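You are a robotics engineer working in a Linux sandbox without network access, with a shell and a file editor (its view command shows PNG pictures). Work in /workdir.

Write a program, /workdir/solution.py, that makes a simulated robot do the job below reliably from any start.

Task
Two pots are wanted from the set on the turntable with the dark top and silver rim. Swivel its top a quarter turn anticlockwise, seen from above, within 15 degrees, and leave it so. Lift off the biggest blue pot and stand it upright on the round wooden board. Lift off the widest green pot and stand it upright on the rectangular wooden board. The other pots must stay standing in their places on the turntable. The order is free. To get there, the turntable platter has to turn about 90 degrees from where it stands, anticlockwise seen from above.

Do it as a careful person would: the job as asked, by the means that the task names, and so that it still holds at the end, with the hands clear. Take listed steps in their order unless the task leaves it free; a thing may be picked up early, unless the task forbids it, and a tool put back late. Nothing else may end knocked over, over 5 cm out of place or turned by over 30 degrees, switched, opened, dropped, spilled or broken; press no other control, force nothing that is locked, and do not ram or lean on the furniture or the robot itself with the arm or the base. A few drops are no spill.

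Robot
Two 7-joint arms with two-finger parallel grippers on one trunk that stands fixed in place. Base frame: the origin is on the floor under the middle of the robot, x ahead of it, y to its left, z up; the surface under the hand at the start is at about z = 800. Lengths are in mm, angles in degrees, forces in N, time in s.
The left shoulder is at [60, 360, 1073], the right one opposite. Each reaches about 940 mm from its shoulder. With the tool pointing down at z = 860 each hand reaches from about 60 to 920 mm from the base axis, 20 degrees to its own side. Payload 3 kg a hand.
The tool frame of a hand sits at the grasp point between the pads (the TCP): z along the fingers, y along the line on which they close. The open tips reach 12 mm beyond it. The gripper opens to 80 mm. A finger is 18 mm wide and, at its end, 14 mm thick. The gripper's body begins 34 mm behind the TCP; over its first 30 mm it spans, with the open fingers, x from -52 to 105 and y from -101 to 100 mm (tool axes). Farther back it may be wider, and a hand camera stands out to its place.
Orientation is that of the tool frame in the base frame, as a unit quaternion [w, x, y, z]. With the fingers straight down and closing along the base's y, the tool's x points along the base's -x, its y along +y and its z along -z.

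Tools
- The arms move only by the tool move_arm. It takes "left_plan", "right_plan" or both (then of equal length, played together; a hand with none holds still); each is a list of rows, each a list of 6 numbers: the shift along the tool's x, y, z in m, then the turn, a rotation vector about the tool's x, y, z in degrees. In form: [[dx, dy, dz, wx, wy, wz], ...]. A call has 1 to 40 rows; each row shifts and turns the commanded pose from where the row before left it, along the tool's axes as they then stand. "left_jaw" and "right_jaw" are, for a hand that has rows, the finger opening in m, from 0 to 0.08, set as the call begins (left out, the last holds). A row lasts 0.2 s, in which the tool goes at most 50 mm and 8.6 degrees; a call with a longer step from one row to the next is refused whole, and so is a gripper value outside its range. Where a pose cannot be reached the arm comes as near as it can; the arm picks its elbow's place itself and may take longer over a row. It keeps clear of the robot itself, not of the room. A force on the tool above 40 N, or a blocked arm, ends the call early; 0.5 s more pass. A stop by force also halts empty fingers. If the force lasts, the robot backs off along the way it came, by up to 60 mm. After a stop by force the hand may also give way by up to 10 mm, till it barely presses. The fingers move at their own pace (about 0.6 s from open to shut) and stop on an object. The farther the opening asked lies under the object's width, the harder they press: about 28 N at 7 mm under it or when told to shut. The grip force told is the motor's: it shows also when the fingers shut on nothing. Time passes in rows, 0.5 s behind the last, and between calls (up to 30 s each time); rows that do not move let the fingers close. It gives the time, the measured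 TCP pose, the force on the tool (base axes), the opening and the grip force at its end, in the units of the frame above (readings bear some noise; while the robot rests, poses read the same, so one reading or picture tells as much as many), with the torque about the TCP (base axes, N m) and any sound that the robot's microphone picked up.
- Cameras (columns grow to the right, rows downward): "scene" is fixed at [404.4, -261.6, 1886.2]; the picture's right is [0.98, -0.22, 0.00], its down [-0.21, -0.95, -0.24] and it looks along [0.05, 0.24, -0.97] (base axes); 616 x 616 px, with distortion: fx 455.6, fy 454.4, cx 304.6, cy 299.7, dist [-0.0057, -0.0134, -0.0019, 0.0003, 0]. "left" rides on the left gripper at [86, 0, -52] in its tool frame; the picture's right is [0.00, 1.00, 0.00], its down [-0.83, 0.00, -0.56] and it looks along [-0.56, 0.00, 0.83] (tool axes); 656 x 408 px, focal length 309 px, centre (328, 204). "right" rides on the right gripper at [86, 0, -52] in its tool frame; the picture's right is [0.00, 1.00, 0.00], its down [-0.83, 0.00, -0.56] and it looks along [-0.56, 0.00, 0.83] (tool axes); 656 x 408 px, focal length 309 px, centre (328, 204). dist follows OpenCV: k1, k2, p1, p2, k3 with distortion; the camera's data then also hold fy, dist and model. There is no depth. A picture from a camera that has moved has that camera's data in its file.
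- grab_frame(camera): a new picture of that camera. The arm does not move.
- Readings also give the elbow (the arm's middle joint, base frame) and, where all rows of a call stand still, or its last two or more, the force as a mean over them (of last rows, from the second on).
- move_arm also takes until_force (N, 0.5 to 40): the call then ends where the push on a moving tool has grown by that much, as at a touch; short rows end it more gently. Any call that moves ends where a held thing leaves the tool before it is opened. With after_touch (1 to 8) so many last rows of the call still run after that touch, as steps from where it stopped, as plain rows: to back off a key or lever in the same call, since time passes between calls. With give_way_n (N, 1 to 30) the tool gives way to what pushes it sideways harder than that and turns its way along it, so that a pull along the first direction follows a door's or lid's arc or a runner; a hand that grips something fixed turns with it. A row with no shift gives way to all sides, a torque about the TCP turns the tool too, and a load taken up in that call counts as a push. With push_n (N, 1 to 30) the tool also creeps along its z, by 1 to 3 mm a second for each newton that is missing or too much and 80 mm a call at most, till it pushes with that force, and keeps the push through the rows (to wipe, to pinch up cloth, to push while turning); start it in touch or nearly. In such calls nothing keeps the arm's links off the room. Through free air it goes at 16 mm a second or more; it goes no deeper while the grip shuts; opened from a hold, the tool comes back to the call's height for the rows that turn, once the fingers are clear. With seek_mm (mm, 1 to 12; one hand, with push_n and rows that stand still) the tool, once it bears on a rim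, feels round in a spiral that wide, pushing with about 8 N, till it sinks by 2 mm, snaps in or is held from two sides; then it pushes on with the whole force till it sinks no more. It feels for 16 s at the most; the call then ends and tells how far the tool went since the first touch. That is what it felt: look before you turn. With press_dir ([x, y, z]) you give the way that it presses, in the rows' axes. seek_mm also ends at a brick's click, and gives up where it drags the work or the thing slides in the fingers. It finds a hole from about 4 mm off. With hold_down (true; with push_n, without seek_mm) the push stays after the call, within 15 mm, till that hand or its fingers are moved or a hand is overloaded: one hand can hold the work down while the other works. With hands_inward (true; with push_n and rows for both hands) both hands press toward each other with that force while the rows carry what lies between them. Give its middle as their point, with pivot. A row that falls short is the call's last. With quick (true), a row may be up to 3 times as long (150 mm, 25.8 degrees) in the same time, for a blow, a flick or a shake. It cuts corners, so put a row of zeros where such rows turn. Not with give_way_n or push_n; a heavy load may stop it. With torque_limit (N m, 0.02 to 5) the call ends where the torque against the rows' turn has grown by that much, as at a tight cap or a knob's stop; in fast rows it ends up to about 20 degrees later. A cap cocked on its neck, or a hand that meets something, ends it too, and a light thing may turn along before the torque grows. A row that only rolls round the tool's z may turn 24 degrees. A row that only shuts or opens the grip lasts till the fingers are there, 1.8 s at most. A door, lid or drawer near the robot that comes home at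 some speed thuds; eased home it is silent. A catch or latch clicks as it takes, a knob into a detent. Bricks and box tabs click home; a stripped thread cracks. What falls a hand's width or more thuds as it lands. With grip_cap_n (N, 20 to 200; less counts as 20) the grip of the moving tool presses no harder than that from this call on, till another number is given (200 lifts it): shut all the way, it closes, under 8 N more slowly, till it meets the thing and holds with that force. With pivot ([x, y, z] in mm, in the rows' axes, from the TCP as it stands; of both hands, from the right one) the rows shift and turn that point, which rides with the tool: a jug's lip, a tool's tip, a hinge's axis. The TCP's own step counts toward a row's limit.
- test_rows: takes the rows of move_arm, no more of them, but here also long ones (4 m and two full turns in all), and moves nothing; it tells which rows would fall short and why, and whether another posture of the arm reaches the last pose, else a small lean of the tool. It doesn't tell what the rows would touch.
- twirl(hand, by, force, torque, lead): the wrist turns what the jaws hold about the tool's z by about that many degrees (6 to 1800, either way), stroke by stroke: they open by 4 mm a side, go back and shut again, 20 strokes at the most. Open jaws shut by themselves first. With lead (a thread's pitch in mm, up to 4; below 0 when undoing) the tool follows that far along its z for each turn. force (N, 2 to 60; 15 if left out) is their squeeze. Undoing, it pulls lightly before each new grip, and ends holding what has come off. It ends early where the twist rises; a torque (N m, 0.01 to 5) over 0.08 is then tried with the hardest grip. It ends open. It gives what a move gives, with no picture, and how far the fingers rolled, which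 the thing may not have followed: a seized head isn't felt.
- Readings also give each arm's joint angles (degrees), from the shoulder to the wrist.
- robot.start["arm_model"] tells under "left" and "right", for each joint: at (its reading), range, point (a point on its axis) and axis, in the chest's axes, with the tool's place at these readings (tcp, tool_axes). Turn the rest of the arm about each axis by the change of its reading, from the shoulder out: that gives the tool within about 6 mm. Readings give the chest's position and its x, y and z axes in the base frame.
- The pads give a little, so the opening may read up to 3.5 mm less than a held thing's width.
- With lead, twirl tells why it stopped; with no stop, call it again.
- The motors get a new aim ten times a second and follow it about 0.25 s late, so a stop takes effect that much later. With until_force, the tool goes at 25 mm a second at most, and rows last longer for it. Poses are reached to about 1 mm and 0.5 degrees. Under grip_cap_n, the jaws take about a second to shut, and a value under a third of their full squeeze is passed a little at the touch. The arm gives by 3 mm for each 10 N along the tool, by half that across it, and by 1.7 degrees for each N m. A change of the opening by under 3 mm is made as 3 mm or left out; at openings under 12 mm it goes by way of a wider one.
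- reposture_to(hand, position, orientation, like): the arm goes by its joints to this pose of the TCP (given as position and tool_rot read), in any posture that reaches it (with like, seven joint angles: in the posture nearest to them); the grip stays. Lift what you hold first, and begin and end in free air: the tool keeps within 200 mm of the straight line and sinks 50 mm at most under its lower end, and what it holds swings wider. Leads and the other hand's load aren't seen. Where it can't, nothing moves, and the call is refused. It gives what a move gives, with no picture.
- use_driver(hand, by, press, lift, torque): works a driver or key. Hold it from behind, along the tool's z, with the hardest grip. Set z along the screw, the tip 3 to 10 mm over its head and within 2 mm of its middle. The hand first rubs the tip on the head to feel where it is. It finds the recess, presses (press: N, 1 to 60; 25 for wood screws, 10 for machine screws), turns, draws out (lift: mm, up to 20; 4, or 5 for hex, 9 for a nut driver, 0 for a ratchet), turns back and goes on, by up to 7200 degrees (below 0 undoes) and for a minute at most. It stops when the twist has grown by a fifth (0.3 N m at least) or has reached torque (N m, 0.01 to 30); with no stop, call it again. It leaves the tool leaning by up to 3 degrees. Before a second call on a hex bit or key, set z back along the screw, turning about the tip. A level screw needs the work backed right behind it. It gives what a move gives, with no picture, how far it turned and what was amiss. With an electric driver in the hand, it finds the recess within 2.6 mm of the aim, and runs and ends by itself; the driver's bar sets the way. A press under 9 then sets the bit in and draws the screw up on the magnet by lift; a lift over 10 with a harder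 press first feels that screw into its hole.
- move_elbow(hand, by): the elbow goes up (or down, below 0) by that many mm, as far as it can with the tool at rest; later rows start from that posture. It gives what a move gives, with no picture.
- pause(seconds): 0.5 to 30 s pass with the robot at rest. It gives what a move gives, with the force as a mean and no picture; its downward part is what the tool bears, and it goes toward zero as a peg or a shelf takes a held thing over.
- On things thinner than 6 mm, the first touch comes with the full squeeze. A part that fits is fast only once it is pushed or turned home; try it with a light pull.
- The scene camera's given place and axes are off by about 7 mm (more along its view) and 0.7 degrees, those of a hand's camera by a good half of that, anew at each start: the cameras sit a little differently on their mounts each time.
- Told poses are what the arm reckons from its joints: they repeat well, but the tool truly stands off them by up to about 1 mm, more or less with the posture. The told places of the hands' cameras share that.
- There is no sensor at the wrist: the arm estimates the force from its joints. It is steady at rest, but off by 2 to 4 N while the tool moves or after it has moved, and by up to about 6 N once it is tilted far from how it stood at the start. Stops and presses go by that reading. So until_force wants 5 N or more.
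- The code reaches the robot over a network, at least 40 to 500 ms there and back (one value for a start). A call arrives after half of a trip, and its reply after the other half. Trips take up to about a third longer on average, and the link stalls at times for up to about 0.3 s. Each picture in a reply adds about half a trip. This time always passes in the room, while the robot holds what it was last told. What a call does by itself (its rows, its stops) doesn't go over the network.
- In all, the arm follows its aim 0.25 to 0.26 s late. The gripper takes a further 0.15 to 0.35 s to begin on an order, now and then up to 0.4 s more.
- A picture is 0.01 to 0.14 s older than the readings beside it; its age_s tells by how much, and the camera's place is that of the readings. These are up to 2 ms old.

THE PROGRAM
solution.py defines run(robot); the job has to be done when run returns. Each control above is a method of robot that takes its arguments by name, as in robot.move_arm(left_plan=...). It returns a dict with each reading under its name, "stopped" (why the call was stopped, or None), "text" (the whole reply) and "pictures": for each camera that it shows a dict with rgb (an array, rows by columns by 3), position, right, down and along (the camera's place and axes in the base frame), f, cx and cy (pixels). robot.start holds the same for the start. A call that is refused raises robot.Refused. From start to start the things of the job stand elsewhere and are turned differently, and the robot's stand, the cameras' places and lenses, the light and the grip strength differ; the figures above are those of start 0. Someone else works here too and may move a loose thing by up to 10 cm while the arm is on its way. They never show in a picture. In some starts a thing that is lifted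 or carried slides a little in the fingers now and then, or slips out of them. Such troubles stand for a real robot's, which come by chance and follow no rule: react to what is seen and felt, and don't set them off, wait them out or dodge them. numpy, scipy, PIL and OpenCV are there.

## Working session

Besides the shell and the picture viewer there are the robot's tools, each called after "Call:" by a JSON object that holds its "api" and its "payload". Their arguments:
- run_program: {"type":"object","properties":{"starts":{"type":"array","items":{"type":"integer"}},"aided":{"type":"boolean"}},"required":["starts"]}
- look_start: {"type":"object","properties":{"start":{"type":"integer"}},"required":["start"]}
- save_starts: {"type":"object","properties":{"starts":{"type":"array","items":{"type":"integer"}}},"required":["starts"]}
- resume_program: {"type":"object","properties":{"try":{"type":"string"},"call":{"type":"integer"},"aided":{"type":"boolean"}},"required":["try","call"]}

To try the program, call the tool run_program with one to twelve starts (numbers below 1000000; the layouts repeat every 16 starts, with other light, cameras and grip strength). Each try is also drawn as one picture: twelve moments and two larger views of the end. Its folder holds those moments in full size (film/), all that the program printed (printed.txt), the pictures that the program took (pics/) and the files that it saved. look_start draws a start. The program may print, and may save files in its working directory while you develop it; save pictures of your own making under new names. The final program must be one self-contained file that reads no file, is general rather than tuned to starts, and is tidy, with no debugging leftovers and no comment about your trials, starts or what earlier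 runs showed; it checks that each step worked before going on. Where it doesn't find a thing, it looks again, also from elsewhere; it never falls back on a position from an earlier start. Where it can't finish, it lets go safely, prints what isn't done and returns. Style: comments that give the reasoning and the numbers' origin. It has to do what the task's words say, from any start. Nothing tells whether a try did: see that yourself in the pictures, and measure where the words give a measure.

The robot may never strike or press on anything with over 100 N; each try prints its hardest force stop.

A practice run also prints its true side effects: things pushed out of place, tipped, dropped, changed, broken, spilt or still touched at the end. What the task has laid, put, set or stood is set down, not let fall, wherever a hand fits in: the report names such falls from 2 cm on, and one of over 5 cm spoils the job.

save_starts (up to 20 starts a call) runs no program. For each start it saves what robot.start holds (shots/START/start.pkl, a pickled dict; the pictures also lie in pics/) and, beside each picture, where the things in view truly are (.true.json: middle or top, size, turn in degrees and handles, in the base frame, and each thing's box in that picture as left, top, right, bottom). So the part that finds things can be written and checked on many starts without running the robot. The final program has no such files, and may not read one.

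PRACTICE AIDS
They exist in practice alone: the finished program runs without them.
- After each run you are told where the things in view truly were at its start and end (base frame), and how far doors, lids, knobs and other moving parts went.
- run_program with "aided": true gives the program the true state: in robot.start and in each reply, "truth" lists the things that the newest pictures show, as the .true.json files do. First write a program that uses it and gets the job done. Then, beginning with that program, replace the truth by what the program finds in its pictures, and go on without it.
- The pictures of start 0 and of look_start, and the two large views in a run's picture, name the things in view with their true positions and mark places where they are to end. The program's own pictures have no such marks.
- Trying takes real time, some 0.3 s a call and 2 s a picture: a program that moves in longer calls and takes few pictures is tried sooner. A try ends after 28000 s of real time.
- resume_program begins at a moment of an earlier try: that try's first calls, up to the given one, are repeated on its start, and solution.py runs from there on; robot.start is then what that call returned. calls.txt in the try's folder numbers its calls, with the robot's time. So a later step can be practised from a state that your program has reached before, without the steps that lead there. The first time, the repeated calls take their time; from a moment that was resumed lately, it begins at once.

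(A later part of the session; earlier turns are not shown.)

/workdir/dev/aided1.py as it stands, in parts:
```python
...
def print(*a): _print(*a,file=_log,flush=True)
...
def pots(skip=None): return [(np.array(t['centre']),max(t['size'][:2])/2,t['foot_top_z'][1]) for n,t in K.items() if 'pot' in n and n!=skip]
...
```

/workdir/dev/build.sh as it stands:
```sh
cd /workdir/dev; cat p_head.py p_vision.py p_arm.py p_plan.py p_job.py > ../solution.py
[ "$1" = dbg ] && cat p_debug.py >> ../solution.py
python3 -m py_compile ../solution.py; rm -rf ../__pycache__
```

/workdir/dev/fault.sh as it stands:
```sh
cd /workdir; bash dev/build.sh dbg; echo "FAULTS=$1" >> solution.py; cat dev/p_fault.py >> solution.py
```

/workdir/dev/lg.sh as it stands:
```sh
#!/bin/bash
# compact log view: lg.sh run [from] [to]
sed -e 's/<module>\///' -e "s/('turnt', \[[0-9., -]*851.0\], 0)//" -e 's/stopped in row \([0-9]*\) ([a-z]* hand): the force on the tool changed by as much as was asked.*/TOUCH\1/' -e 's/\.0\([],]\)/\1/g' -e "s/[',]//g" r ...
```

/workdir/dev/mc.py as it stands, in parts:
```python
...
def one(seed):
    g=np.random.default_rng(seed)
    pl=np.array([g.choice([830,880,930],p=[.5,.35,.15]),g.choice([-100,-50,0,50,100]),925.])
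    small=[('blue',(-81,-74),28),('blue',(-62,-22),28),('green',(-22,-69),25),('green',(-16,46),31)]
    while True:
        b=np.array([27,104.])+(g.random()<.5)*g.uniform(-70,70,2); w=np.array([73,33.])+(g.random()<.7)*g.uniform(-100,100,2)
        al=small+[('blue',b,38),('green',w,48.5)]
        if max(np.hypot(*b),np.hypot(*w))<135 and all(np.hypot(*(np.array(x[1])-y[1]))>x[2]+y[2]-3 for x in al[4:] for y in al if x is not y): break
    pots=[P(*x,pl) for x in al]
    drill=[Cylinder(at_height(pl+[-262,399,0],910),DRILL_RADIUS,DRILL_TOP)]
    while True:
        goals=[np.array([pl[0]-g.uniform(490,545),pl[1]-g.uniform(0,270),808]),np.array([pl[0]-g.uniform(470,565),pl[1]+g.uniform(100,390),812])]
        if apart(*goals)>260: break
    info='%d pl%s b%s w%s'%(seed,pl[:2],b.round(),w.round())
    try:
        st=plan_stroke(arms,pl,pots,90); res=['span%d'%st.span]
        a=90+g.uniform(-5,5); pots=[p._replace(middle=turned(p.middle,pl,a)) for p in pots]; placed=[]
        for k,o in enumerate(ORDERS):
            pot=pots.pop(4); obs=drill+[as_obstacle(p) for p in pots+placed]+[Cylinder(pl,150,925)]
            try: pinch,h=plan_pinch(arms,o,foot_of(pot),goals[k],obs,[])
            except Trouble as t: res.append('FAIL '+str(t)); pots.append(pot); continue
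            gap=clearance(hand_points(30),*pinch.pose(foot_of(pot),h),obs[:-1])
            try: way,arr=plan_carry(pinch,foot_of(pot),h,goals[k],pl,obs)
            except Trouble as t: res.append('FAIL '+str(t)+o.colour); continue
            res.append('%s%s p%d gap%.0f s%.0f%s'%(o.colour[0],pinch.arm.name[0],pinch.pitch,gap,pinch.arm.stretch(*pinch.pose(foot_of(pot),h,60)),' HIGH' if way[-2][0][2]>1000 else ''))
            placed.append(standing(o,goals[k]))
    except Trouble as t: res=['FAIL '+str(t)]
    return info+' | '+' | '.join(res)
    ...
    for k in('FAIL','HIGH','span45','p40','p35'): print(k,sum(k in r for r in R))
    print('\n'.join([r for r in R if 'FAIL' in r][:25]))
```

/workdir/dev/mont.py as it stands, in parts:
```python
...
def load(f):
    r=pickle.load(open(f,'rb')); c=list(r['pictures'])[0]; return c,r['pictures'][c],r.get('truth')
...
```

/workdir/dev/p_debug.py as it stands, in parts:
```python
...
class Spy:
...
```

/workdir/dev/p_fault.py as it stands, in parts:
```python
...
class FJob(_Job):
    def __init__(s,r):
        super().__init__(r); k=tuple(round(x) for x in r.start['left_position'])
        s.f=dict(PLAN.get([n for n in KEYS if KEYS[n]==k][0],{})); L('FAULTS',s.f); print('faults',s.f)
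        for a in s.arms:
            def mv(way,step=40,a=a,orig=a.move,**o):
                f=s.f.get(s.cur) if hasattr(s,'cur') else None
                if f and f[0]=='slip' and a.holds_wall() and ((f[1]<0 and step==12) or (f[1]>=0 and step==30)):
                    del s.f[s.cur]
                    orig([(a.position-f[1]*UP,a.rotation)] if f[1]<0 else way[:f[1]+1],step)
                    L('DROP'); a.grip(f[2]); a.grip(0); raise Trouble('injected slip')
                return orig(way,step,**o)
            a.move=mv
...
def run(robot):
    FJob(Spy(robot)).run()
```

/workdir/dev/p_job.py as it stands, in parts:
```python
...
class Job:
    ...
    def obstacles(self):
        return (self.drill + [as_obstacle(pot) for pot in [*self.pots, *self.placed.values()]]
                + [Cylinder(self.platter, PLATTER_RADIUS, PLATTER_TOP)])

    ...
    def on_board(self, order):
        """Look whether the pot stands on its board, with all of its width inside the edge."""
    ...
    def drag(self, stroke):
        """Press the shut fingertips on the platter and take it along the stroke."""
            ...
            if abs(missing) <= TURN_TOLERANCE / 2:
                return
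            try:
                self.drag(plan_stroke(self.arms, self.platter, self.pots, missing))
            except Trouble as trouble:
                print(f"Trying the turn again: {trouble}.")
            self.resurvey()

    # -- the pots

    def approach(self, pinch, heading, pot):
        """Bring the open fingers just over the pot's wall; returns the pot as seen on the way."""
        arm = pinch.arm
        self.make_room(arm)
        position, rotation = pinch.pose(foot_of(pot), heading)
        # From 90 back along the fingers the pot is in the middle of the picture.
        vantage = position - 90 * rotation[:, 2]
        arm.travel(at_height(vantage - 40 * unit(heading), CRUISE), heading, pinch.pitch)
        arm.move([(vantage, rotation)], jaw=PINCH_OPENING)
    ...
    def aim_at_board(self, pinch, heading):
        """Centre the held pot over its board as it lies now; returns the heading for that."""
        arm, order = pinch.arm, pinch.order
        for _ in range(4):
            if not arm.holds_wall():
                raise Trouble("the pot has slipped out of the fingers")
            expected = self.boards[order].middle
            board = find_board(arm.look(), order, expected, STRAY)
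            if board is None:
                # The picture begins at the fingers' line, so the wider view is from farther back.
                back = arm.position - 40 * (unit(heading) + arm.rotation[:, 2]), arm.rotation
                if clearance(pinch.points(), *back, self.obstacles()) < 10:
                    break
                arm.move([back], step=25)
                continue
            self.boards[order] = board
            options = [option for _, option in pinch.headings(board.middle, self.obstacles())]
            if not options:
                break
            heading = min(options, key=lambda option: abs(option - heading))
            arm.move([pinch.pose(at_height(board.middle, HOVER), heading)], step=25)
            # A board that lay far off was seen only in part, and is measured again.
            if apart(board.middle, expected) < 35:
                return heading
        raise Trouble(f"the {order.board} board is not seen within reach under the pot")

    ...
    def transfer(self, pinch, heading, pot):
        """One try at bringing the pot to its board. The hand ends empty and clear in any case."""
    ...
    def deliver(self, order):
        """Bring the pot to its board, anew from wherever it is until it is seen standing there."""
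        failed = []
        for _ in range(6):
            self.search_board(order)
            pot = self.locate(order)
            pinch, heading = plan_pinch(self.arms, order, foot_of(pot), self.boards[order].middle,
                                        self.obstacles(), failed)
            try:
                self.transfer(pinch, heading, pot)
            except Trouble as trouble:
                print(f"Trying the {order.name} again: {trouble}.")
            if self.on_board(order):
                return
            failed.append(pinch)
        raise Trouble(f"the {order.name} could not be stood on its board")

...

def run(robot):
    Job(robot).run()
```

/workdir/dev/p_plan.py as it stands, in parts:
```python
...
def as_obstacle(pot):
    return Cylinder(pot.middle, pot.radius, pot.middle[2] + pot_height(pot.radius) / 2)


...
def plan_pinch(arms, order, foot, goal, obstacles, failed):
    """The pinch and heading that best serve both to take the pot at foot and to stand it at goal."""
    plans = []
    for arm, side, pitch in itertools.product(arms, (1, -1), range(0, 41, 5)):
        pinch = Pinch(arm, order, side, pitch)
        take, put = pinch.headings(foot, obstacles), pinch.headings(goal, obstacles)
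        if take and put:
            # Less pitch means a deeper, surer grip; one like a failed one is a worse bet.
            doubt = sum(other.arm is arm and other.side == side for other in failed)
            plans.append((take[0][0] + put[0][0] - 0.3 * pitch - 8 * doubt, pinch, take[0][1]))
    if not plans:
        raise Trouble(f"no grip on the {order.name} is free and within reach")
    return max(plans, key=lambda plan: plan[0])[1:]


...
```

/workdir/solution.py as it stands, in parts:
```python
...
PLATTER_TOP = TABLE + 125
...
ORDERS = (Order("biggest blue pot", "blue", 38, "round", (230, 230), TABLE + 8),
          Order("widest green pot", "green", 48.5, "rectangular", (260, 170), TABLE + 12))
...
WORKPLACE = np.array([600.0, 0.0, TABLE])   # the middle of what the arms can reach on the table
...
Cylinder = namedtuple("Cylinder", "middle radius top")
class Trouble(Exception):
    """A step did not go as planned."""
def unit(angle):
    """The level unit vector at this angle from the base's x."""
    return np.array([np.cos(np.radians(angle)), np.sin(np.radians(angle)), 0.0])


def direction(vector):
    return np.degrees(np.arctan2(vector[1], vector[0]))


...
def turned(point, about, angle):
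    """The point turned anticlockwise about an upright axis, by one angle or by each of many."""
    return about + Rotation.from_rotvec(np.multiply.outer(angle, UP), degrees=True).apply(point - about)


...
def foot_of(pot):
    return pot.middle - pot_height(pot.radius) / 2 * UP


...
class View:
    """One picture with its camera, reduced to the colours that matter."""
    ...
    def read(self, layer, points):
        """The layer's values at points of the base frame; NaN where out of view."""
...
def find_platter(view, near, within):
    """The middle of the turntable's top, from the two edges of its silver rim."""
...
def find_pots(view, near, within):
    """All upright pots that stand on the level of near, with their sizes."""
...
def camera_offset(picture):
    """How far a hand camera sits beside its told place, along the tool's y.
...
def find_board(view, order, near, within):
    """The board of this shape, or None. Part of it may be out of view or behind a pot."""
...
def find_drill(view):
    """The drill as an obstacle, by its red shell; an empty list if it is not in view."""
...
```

```bash
cd /workdir; grep HIGH /tmp/mc.txt | head -8; grep span45 /tmp/mc.txt | head -5; python3 - <<'E'
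p=open('dev/p_plan.py').read()
p=p.replace('''    """The pinch and heading that best serve both to take the pot at foot and to stand it at goal."""''',
'''    """The pinch and heading that best serve to take the pot at foot and to stand it at goal, or None."""''')
p=p.replace('''    if not plans:
        raise Trouble(f"no grip on the {order.name} is free and within reach")
    return max(plans, key=lambda plan: plan[0])[1:]
''','''    return max(plans, key=lambda plan: plan[0])[1:] if plans else None
''')
open('dev/p_plan.py','w').write(p)
j=open('dev/p_job.py').read()
old=j[j.index("            pinch, heading = plan_pinch("):j.index("        raise Trouble(f\"the {order.name} could not be stood")]
new='''            plan = plan_pinch(self.arms, order, foot_of(pot), self.boards[order].middle,
                              self.obstacles(), failed)
            try:
                if plan is None:
                    self.bring_nearer(pot)
                    continue
                failed.append(plan[0])
                self.transfer(*plan, pot)
            except Trouble as trouble:
                print(f"Trying the {order.name} again: {trouble}.")
            if self.on_board(order):
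                return
'''
j=j.replace(old,new)
j=j.replace('''        failed = []
        for _ in range(6):''','''        tried = []
        for _ in range(6):''').replace("self.obstacles(), failed)","self.obstacles(), tried)").replace("failed.append(plan[0])","tried.append(plan[0])")
j=j.replace('''    # -- the pots

''','''    def bring_nearer(self, pot):
        """Turn a pot that is out of reach toward the robot; the last check turns the platter back."""
        span = direction((self.platter - pot.middle) * [1, -1, 1])
        if pot.middle[2] < PLATTER_TOP or abs(span) < 15:
            raise Trouble("no grip on it is free and within reach")
        self.drag(plan_stroke(self.arms, self.platter, [*self.pots, pot], np.clip(span, -45, 45)))

    # -- the pots

''')
j=j.replace("span = direction((self.platter - pot.middle) * [1, -1, 1])","span = -direction(self.platter - pot.middle)")
open('dev/p_job.py','w').write(j)

f=open('dev/p_fault.py').read()
f=f.replace("def run(robot):","""_pp,_pc,_ps=plan_pinch,plan_carry,plan_stroke
JOB=[]
def plan_pinch(arms,o,*a):
    s=JOB[0]; f=s.f.get(o.colour)
    if f and f[0]=='far': del s.f[o.colour]; return None
    return _pp(arms,o,*a)
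def plan_carry(p,foot,h,goal,pl,obs):
    f=JOB[0].f.get(p.order.colour)
    if f and f[0]=='high': obs=obs+[Cylinder((pl-220*unit(0)+goal)/2,5,950)]
    return _pc(p,foot,h,goal,pl,obs)
def plan_stroke(arms,pl,pots,span):
    if JOB[0].f.pop('half',0): span/=2
    return _ps(arms,pl,pots,span)
def run(robot):""").replace("    FJob(Spy(robot)).run()","    JOB[:]=[FJob(Spy(robot))]; JOB[0].run()")
open('dev/p_fault.py','w').write(f)
m=open('dev/mc.py').read()
m=m.replace("""            try: pinch,h=plan_pinch(arms,o,foot_of(pot),goals[k],obs,[])
            except Trouble as t: res.append('FAIL '+str(t)); pots.append(pot); continue
""","""            for _ in range(4):
                obs=drill+[as_obstacle(p) for p in pots+placed]+[Cylinder(pl,150,925)]
                plan=plan_pinch(arms,o,foot_of(pot),goals[k],obs,[])
                if plan: break
                sp=plan_stroke(arms,pl,pots+[pot],np.clip(-direction(pl-pot.middle),-45,45)).span; res.append('NEAR%d'%sp)
                pot,*pots=[p._replace(middle=turned(p.middle,pl,sp)) for p in [pot]+pots]
            else: raise Trouble('no grip')
            pinch,h=plan
""").replace("'p35')","'p35','NEAR')").replace("if 'FAIL' in r]","if 'FAIL' in r or 'NEAR' in r]")
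open('dev/mc.py','w').write(m)
E
bash dev/build.sh; OMP_NUM_THREADS=1 python3 dev/mc.py 300 | cut -c1-170; grep -n -A24 "def deliver" solution.py
```

```text
13 pl[930. 100.] b[ 27. 104.] w[73. 33.] | span45 | bl p10 gap19 s687 | gl p30 gap18 s689 HIGH
37 pl[880.  50.] b[ 27. 104.] w[73. 33.] | span90 | bl p0 gap16 s689 | gl p15 gap19 s686 HIGH
42 pl[880.  50.] b[ 27. 104.] w[73. 33.] | span90 | bl p0 gap16 s689 | gl p15 gap19 s687 HIGH
53 pl[830.  50.] b[ 51. 119.] w[ 66. -49.] | span90 | bl p0 gap37 s632 | gl p30 gap29 s678 HIGH
94 pl[830. 100.] b[ 27. 104.] w[77. 32.] | span90 | bl p0 gap16 s637 | gl p40 gap29 s566 HIGH
99 pl[880.  50.] b[ 27. 104.] w[111.  48.] | span90 | bl p0 gap16 s689 | gl p10 gap38 s689 HIGH
136 pl[830.  50.] b[ 27. 104.] w[104. -32.] | span90 | bl p0 gap23 s655 | gl p25 gap50 s667 HIGH
148 pl[880.   0.] b[ 27. 104.] w[73. 33.] | span90 | bl p0 gap16 s689 | gl p25 gap32 s674 HIGH
4 pl[930. 100.] b[ 27. 104.] w[73. 33.] | span45 | bl p10 gap19 s687 | gl p30 gap23 s685
9 pl[930. 100.] b[ 27. 104.] w[73. 33.] | span45 | bl p10 gap19 s687 | gl p30 gap21 s687
13 pl[930. 100.] b[ 27. 104.] w[73. 33.] | span45 | bl p10 gap19 s687 | gl p30 gap18 s689 HIGH
41 pl[930. 100.] b[ 27. 104.] w[126. -35.] | span45 | bl p10 gap29 s687 | gl p40 gap41 s699
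51 pl[930. 100.] b[ 27. 104.] w[123.   8.] | span45 | bl p10 gap19 s688 | gl p30 gap58 s690
FAIL 0
HIGH 18
span45 25
p40 59
p35 48
NEAR 16
5 pl[ 880. -100.] b[ 27. 104.] w[ 55. -58.] | span90 | bl p20 gap31 s687 | NEAR45 | gr p40 gap29 s687
46 pl[930. -50.] b[ 27. 104.] w[51. -2.] | span90 | bl p25 gap32 s690 | NEAR45 | gr p40 gap14 s696
106 pl[930.   0.] b[ 27. 104.] w[125. -36.] | span90 | bl p20 gap31 s685 | NEAR45 | gl p25 gap79 s685
108 pl[930. 100.] b[ 44. 109.] w[ 55. -43.] | span90 | bl p5 gap28 s688 | NEAR45 | gl p35 gap20 s690
119 pl[930.   0.] b[ 27. 104.] w[ 86. -64.] | span90 | bl p20 gap31 s686 | NEAR45 | gl p40 gap52 s689
120 pl[930. -50.] b[ 49. 115.] w[82.  8.] | span90 | bl p20 gap35 s688 | NEAR45 | gr p40 gap29 s690
122 pl[ 880. -100.] b[ 27. 104.] w[100. -39.] | span90 | bl p20 gap31 s686 | NEAR45 | gr p30 gap49 s690
163 pl[ 880. -100.] b[ 27. 104.] w[ 47. -50.] | span90 | bl p20 gap31 s687 | NEAR45 | gr p35 gap26 s690
176 pl[930.  50.] b[ 27. 104.] w[ 79. -53.] | span45 | bl p15 gap30 s690 | NEAR45 | gl p35 gap51 s683
179 pl[ 930. -100.] b[91. 95.] w[91. -3.] | span90 | bl p25 gap35 s689 | NEAR45 | gr p30 gap33 s686
201 pl[ 930. -100.] b[ 27. 104.] w[ 95. -62.] | span90 | br p15 gap30 s689 | NEAR45 | gl p40 gap70 s704
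205 pl[930.   0.] b[ 27. 104.] w[ 66. -48.] | span90 | bl p20 gap31 s686 | NEAR45 | gl p40 gap31 s695
231 pl[ 880. -100.] b[ 14. 111.] w[ 99. -40.] | span90 | br p0 gap16 s687 | NEAR45 | gr p25 gap44 s690
240 pl[880. -50.] b[ 27. 104.] w[ 56. -35.] | span90 | bl p15 gap30 s685 | NEAR45 | gr p35 gap16 s691
280 pl[930.   0.] b[ 27. 104.] w[ 39. -18.] | span90 | bl p20 gap31 s687 | NEAR45 | gl p40 gap19 s704
287 pl[930.  50.] b[ -6. 118.] w[110. -50.] | span45 | bl p15 gap30 s687 | NEAR45 | gl p20 gap72 s689
940:    def deliver(self, order):
941-        """Bring the pot to its board, anew from wherever it is until it is seen standing there."""
942-        tried = []
943-        for _ in range(6):
944-            self.search_board(order)
945-            pot = self.locate(order)
946-            plan = plan_pinch(self.arms, order, foot_of(pot), self.boards[order].middle,
947-                              self.obstacles(), tried)
948-            try:
949-                if plan is None:
950-                    self.bring_nearer(pot)
951-                    continue
952-                tried.append(plan[0])
953-                self.transfer(*plan, pot)
954-            except Trouble as trouble:
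955-                print(f"Trying the {order.name} again: {trouble}.")
956-            if self.on_board(order):
957-                return
958-        raise Trouble(f"the {order.name} could not be stood on its board")
959-
960-    # -- the whole
961-
962-    def check_pot(self, order):
963-        if not self.on_board(order):
964-            self.deliver(order)
```

```bash
cd /workdir; sed -i 's/PLAN.get(\[n for n in KEYS if KEYS\[n\]==k\]\[0\],{})/PLAN.get(min(KEYS,key=lambda n:np.linalg.norm(np.subtract(KEYS[n],k))),{})/' dev/p_fault.py; bash dev/fault.sh "{12:{'green':('far',),'half':1}, 8:{'green':('high',),'blue':('high',)}, 15:{'blue':('far',)}, 6:{'blue':('back',),'green':('board',-95,0)}}"; grep -n "PLAN.get" solution.py | cut -c1-160
```

```text
1061:        s.f=dict(PLAN.get(min(KEYS,key=lambda n:np.linalg.norm(np.subtract(KEYS[n],k))),{})); L('FAULTS',s.f); print('faults',s.f)
```

Call:
{"api": "run_program", "payload": {"starts": [12,8,1007,6], "aided": true}}

```text
start 12: the program ran to its end; ended at 286 s after 142 calls; force stops 0; side effects: none; picture: runs/018_start12/film.png
truly, at the start (base frame, mm): turntable platter middle [830.0, 50.0, 919.0], turned to -0.0 degrees (shut 0.0, open 90.0); large round pot middle [857.0, 154.0, 952.0], turned -98.0 degrees; wooden bat middle [313.0, -102.0, 804.0], turned -9.0 degrees; wide round pot middle [931.0, -13.0, 952.0], turned -2.0 degrees; clay board top [334.0, 338.0, 812.0], turned 66.0 degrees; drill direction selector middle [568.0, 454.0, 932.0], slid to 4.0 (shut -4.0, open 4.0); drill clutch ring middle [613.0, 458.0, 958.0], turned to 320.4 degrees (shut 0.0, open 320.0); small round pot middle [749.0, -24.0, 946.0], turned -98.0 degrees; cordless drill middle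 [558.0, 449.0, 893.0], turned 10.0 degrees; wooden rib middle [530.0, 272.0, 803.0], turned -20.0 degrees; drill chuck with its bit middle [650.0, 465.0, 958.0], turned to 0.0 degrees (shut 0.0, open 90.0); slant-mouthed pot middle [808.0, -19.0, 943.0], turned -98.0 degrees; small round pot middle [768.0, 27.0, 946.0], turned -98.0 degrees; clay board middle [334.0, 338.0, 806.0], turned 68.0 degrees; cut-out clay disc middle [600.0, -260.0, 809.0], turned -90.0 degrees; scrap dish middle [600.0, -280.0, 818.0], turned -90.0 degrees
truly, at the end (base frame, mm): turntable platter middle [830.0, 50.0, 919.0], turned to 91.8 degrees (shut 0.0, open 90.0); large round pot middle [314.0, -106.0, 835.0], turned -51.0 degrees; wooden bat middle [313.0, -102.0, 804.0], turned -9.0 degrees; wide round pot middle [332.0, 342.0, 839.0], turned -15.0 degrees; clay board top [334.0, 338.0, 812.0], turned 66.0 degrees; water spray bottle trigger middle [429.0, -901.0, 980.0], turned to -0.0 degrees (shut 0.0, open 20.0); wheel speed dial middle [470.0, 672.0, 854.0], turned to 0.0 degrees (shut 0.0, open 240.0); drill clutch ring middle [613.0, 458.0, 958.0], turned to 320.4 degrees (shut 0.0, open 320.0); water bowl middle [320.0, 730.0, 831.0], turned -90.0 degrees
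truly, parts that move: turntable platter turns from 0 (shut) to 90 (open) degrees: -0 at the start, -0.2 to 132.2 on the way, 91.8 at the end; drill direction selector slides from -4 (shut) to 4 (open) mm: 4 at the start, 4 to 4 on the way, 4 at the end; drill clutch ring turns from 0 (shut) to 320 (open) degrees: 320.4 at the start, 320.4 to 320.4 on the way, 320.4 at the end; drill chuck with its bit turns from 0 (shut) to 90 (open) degrees: 0 at the start, 0 to 0 on the way, 0 at the end; water spray bottle trigger turns from 0 (shut) to 20 (open) degrees: -0 at the start, -0 to -0 on the way, -0 at the end; wheel speed dial turns from 0 (shut) to 240 (open) degrees: 0 at the start, 0 to 0 on the way, 0 at the end
faults {'green': ('far',), 'half': 1}
The biggest blue pot stands on the round board.
The widest green pot stands on the rectangular board.
The turntable has turned by 92 degrees.

start 8: the program ran to its end; ended at 189 s after 102 calls; force stops 0; side effects: none; picture: runs/018_start8/film.png
truly, at the start (base frame, mm): turntable platter middle [830.0, 0.0, 919.0], turned to -0.0 degrees (shut 0.0, open 90.0); large round pot middle [857.0, 104.0, 952.0], turned -98.0 degrees; wooden bat middle [324.0, -16.0, 804.0], turned 11.0 degrees; wide round pot middle [929.0, -7.0, 952.0], turned 172.0 degrees; clay board top [312.0, 305.0, 812.0], turned -18.0 degrees; small round pot middle [749.0, -74.0, 946.0], turned -98.0 degrees; drill clutch ring middle [613.0, 409.0, 958.0], turned to 320.4 degrees (shut 0.0, open 320.0); drill chuck with its bit middle [650.0, 415.0, 958.0], turned to 0.0 degrees (shut 0.0, open 90.0); small round pot middle [768.0, -22.0, 946.0], turned -98.0 degrees; cordless drill middle [558.0, 399.0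, 893.0], turned 10.0 degrees; slant-mouthed pot middle [808.0, -69.0, 943.0], turned -98.0 degrees; rolling pin middle [485.0, -340.0, 828.0], turned -90.0 degrees; cut-out clay disc middle [600.0, -310.0, 809.0], turned -90.0 degrees; scrap dish middle [600.0, -330.0, 818.0], turned -90.0 degrees; cut-out clay disc middle [580.0, -330.0, 809.0], turned -90.0 degrees; cut-out clay disc middle [620.0, -330.0, 809.0], turned -90.0 degrees
truly, at the end (base frame, mm): turntable platter middle [830.0, 0.0, 919.0], turned to 91.5 degrees (shut 0.0, open 90.0); large round pot middle [320.0, -13.0, 835.0], turned -41.0 degrees; wooden bat middle [324.0, -16.0, 804.0], turned 11.0 degrees; wide round pot middle [309.0, 306.0, 839.0], turned 110.0 degrees; clay board top [312.0, 305.0, 812.0], turned -18.0 degrees; wheel speed dial middle [470.0, 622.0, 854.0], turned to 0.0 degrees (shut 0.0, open 240.0); water bowl middle [320.0, 680.0, 831.0], turned -90.0 degrees; drill clutch ring middle [613.0, 409.0, 958.0], turned to 320.4 degrees (shut 0.0, open 320.0)
truly, parts that move: turntable platter turns from 0 (shut) to 90 (open) degrees: -0 at the start, -0.2 to 93 on the way, 91.5 at the end; drill clutch ring turns from 0 (shut) to 320 (open) degrees: 320.4 at the start, 320.4 to 320.4 on the way, 320.4 at the end; drill chuck with its bit turns from 0 (shut) to 90 (open) degrees: 0 at the start, 0 to 0 on the way, 0 at the end; wheel speed dial turns from 0 (shut) to 240 (open) degrees: 0 at the start, 0 to 0 on the way, 0 at the end; drill direction selector slides from -4 (shut) to 4 (open) mm: 4 at the start, 4 to 4 on the way, 4 at the end; drill trigger slides from 0 (shut) to 8 (open) mm: -0 at the start, -0 to -0 on the way, -0 at the end
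faults {'green': ('high',), 'blue': ('high',)}
The biggest blue pot stands on the round board.
The widest green pot stands on the rectangular board.
The turntable has turned by 92 degrees.

start 1007: the program ran to its end; ended at 227 s after 123 calls; force stops 0; side effects: none; picture: runs/018_start1007/film.png
truly, at the start (base frame, mm): turntable platter middle [930.0, -100.0, 919.0], turned to -0.0 degrees (shut 0.0, open 90.0); large round pot middle [957.0, 4.0, 952.0], turned -98.0 degrees; wooden bat middle [405.0, -362.0, 804.0], turned -7.0 degrees; wide round pot middle [1003.0, -67.0, 952.0], turned -98.0 degrees; clay board top [388.0, 219.0, 812.0], turned 80.0 degrees; drill direction selector middle [668.0, 304.0, 932.0], slid to 4.0 (shut -4.0, open 4.0); drill clutch ring middle [713.0, 308.0, 958.0], turned to 320.4 degrees (shut 0.0, open 320.0); drill chuck with its bit middle [750.0, 315.0, 958.0], turned to 0.0 degrees (shut 0.0, open 90.0); cordless drill middle [658.0, 299.0, 893.0], turned 10.0 degrees; wooden rib middle [630.0, 122.0, 803.0], turned -20.0 degrees; rolling pin middle [585.0, -440.0, 828.0], turned -90.0 degrees; clay board middle [388.0, 219.0, 806.0], turned 82.0 degrees; cut-out clay disc middle [680.0, -430.0, 809.0], turned -90.0 degrees; cut-out clay disc middle [700.0, -410.0, 809.0], turned -90.0 degrees; scrap dish middle [700.0, -430.0, 818.0], turned -90.0 degrees; small round pot middle [849.0, -174.0, 946.0], turned -98.0 degrees
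truly, at the end (base frame, mm): turntable platter middle [930.0, -100.0, 919.0], turned to 89.2 degrees (shut 0.0, open 90.0); large round pot middle [404.0, -370.0, 835.0], turned 112.0 degrees; wooden bat middle [405.0, -362.0, 804.0], turned -7.0 degrees; wide round pot middle [381.0, 212.0, 839.0], turned 29.0 degrees; clay board top [388.0, 219.0, 812.0], turned 80.0 degrees; water bowl middle [420.0, 580.0, 831.0], turned -90.0 degrees
truly, parts that move: turntable platter turns from 0 (shut) to 90 (open) degrees: -0 at the start, -0.2 to 97.9 on the way, 89.2 at the end; drill direction selector slides from -4 (shut) to 4 (open) mm: 4 at the start, 4 to 4 on the way, 4 at the end; drill clutch ring turns from 0 (shut) to 320 (open) degrees: 320.4 at the start, 320.4 to 320.4 on the way, 320.4 at the end; drill chuck with its bit turns from 0 (shut) to 90 (open) degrees: 0 at the start, 0 to 0 on the way, 0 at the end; wheel speed dial turns from 0 (shut) to 240 (open) degrees: 0 at the start, 0 to 0 on the way, 0 at the end; drill trigger slides from 0 (shut) to 8 (open) mm: -0 at the start, -0 to -0 on the way, -0 at the end
faults {'blue': ('far',)}
Trying the biggest blue pot again: no grip on it is free and within reach.
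The biggest blue pot stands on the round board.
The widest green pot stands on the rectangular board.
The turntable has turned by 90 degrees.

start 6: the program ran to its end; ended at 274 s after 148 calls; force stops 0; side effects: none; picture: runs/018_start6/film.png
truly, at the start (base frame, mm): turntable platter middle [830.0, 0.0, 919.0], turned to -0.0 degrees (shut 0.0, open 90.0); large round pot middle [917.0, 97.0, 952.0], turned -88.0 degrees; wooden bat middle [330.0, -130.0, 804.0], turned -90.0 degrees; wide round pot middle [920.0, -16.0, 952.0], turned 84.0 degrees; clay board top [321.0, 214.0, 812.0], turned 113.0 degrees; drill clutch ring middle [613.0, 409.0, 958.0], turned to 320.4 degrees (shut 0.0, open 320.0); drill chuck with its bit middle [650.0, 415.0, 958.0], turned to 0.0 degrees (shut 0.0, open 90.0); cordless drill middle [558.0, 399.0, 893.0], turned 10.0 degrees; small round pot middle [749.0, -74.0, 946.0], turned -98.0 degrees; wooden rib middle [530.0, 223.0, 803.0], turned -20.0 degrees; small round pot middle [768.0, -22.0, 946.0], turned -98.0 degrees; slant-mouthed pot middle [808.0, -69.0, 943.0], turned -98.0 degrees; small round pot middle [814.0, 46.0, 946.0], turned -98.0 degrees; cut-out clay disc middle [600.0, -310.0, 809.0], turned -90.0 degrees; wheel speed dial middle [470.0, 622.0, 854.0], turned to 0.0 degrees (shut 0.0, open 240.0); scrap dish middle [600.0, -330.0, 818.0], turned -90.0 degrees
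truly, at the end (base frame, mm): turntable platter middle [830.0, 0.0, 919.0], turned to 89.7 degrees (shut 0.0, open 90.0); large round pot middle [330.0, -125.0, 835.0], turned -30.0 degrees; wooden bat middle [330.0, -130.0, 804.0], turned -90.0 degrees; wide round pot middle [324.0, 208.0, 839.0], turned 6.0 degrees; clay board top [321.0, 214.0, 812.0], turned 113.0 degrees; wheel speed dial middle [470.0, 622.0, 854.0], turned to 0.0 degrees (shut 0.0, open 240.0); water bowl middle [320.0, 680.0, 831.0], turned -90.0 degrees
truly, parts that move: turntable platter turns from 0 (shut) to 90 (open) degrees: -0 at the start, -0 to 90.8 on the way, 89.7 at the end; drill clutch ring turns from 0 (shut) to 320 (open) degrees: 320.4 at the start, 320.4 to 320.4 on the way, 320.4 at the end; drill chuck with its bit turns from 0 (shut) to 90 (open) degrees: 0 at the start, 0 to 0 on the way, 0 at the end; wheel speed dial turns from 0 (shut) to 240 (open) degrees: 0 at the start, 0 to 0 on the way, 0 at the end; drill direction selector slides from -4 (shut) to 4 (open) mm: 4 at the start, 4 to 4 on the way, 4 at the end; drill trigger slides from 0 (shut) to 8 (open) mm: -0 at the start, -0 to -0 on the way, -0 at the end
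faults {'blue': ('back',), 'green': ('board', -95, 0)}
Trying the biggest blue pot again: injected.
The biggest blue pot stands on the round board.
The widest green pot stands on the rectangular board.
The turntable has turned by 90 degrees.
```

```bash
cd /workdir; bash dev/lg.sh 018_start8 36 44 | cut -c1-150 | grep -E "transfer"; bash dev/build.sh; awk '{ if (length($0)>105) print FILENAME": "FNR": "length($0) }' solution.py; python3 - <<'E'
import numpy as np
exec(open('/workdir/solution.py').read())
import json
j=json.load(open('/workdir/runs/016_start1014/pics/028_right.json'))
for val in (0,128,255):
    j['rgb']=np.full((408,656,3),val,np.uint8); v=View(j,True)
    print(find_pots(v,np.array([830.,0,925]),150),find_platter(v,np.array([830.,0,925]),40)[1],find_board(v,ORDERS[0],WORKPLACE,550),find_drill(v),camera_offset(j))
g=np.random.default_rng(5); print([int(g.integers(200,60000))*16+k for k in range(16)])
E
sed -n '/def approach/,/def set_down/p' solution.py
```

```text
41 79.3 deliver/transfer/mv l [738.3 54 1026.3] F [-1.7 0.3 -1.3] w 6.4 q [24 40 1 67 -1 73 -2]  
42 84.0 deliver/transfer/mv l [352 16.1 917.1] F [-1.9 1.6 -0.9] w 6.4 q [36 -2 14 146 0 35 -4]  
[] 0.0 None [] 8.934930398187117
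[] 0.0 None [] 8.934930398187117
[] 0.0 None [] 8.934930398187117
[645008, 773425, 24866, 776227, 451796, 496261, 606198, 276647, 940408, 54809, 269114, 370011, 549708, 394029, 128606, 46527]
    def approach(self, pinch, heading, pot):
        """Bring the open fingers just over the pot's wall; returns the pot as seen on the way."""
        arm = pinch.arm
        self.make_room(arm)
        position, rotation = pinch.pose(foot_of(pot), heading)
        # From 90 back along the fingers the pot is in the middle of the picture.
        vantage = position - 90 * rotation[:, 2]
        arm.travel(at_height(vantage - 40 * unit(heading), CRUISE), heading, pinch.pitch)
        arm.move([(vantage, rotation)], jaw=PINCH_OPENING)
        seen = refine_pot(arm.look(), pot, 21)
        if seen.fit > FAIR_FIT:
            # This slanted view is sure sideways but not in depth. The view from above had
            # the camera turned round, so along the heading their errors tend to cancel.
            depth = (pot.middle - seen.middle) @ unit(heading) / 2
            pot = seen._replace(middle=seen.middle + depth * unit(heading))
            # At 42 above the grip the tips are still 10 over the rim. A last look
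            # from there tells whether someone has moved the pot meanwhile.
            arm.move([pinch.pose(foot_of(pot), heading, 42)], step=20, within=2)
            again = refine_pot(arm.look(), seen, 21)
            if again.fit > FAIR_FIT and apart(again.middle, seen.middle) < 10:
                return pot
        raise Trouble("the pot is no longer where it was seen")

    def take(self, pinch, heading, pot):
        """Close on the pot's wall, aiming so that the jaws draw it away from its neighbours."""
        arm = pinch.arm
        arm.move([pinch.pose(foot_of(pot), heading)], step=4, within=3, until_force=8)
        arm.play([pinch.pose(foot_of(pot) + shift_away(pot, self.pots), heading)], step=2)
        arm.ease_shut()
        if not arm.holds_wall():
            raise Trouble("the fingers did not close on the pot's wall")

    def aim_at_board(self, pinch, heading):
        """Centre the held pot over its board as it lies now; returns the heading for that."""
        arm, order = pinch.arm, pinch.order
        for _ in range(4):
            if not arm.holds_wall():
                raise Trouble("the pot has slipped out of the fingers")
            expected = self.boards[order].middle
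            board = find_board(arm.look(), order, expected, STRAY)
            if board is None:
                # The picture begins at the fingers' line, so the wider view is from farther back.
                back = arm.position - 40 * (unit(heading) + arm.rotation[:, 2]), arm.rotation
                if clearance(pinch.points(), *back, self.obstacles()) < 10:
                    break
                arm.move([back], step=25)
                continue
            self.boards[order] = board
            options = [option for _, option in pinch.headings(board.middle, self.obstacles())]
            if not options:
                break
            heading = min(options, key=lambda option: abs(option - heading))
            arm.move([pinch.pose(at_height(board.middle, HOVER), heading)], step=25)
            # A board that lay far off was seen only in part, and is measured again.
            if apart(board.middle, expected) < 35:
                return heading
        raise Trouble(f"the {order.board} board is not seen within reach under the pot")

    def set_down(self, pinch, foot, heading):
```

```bash
cd /workdir; cp solution.py dev/sol_019_clean.py; tail -3 solution.py
```

```text
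def run(robot):
    Job(robot).run()
```

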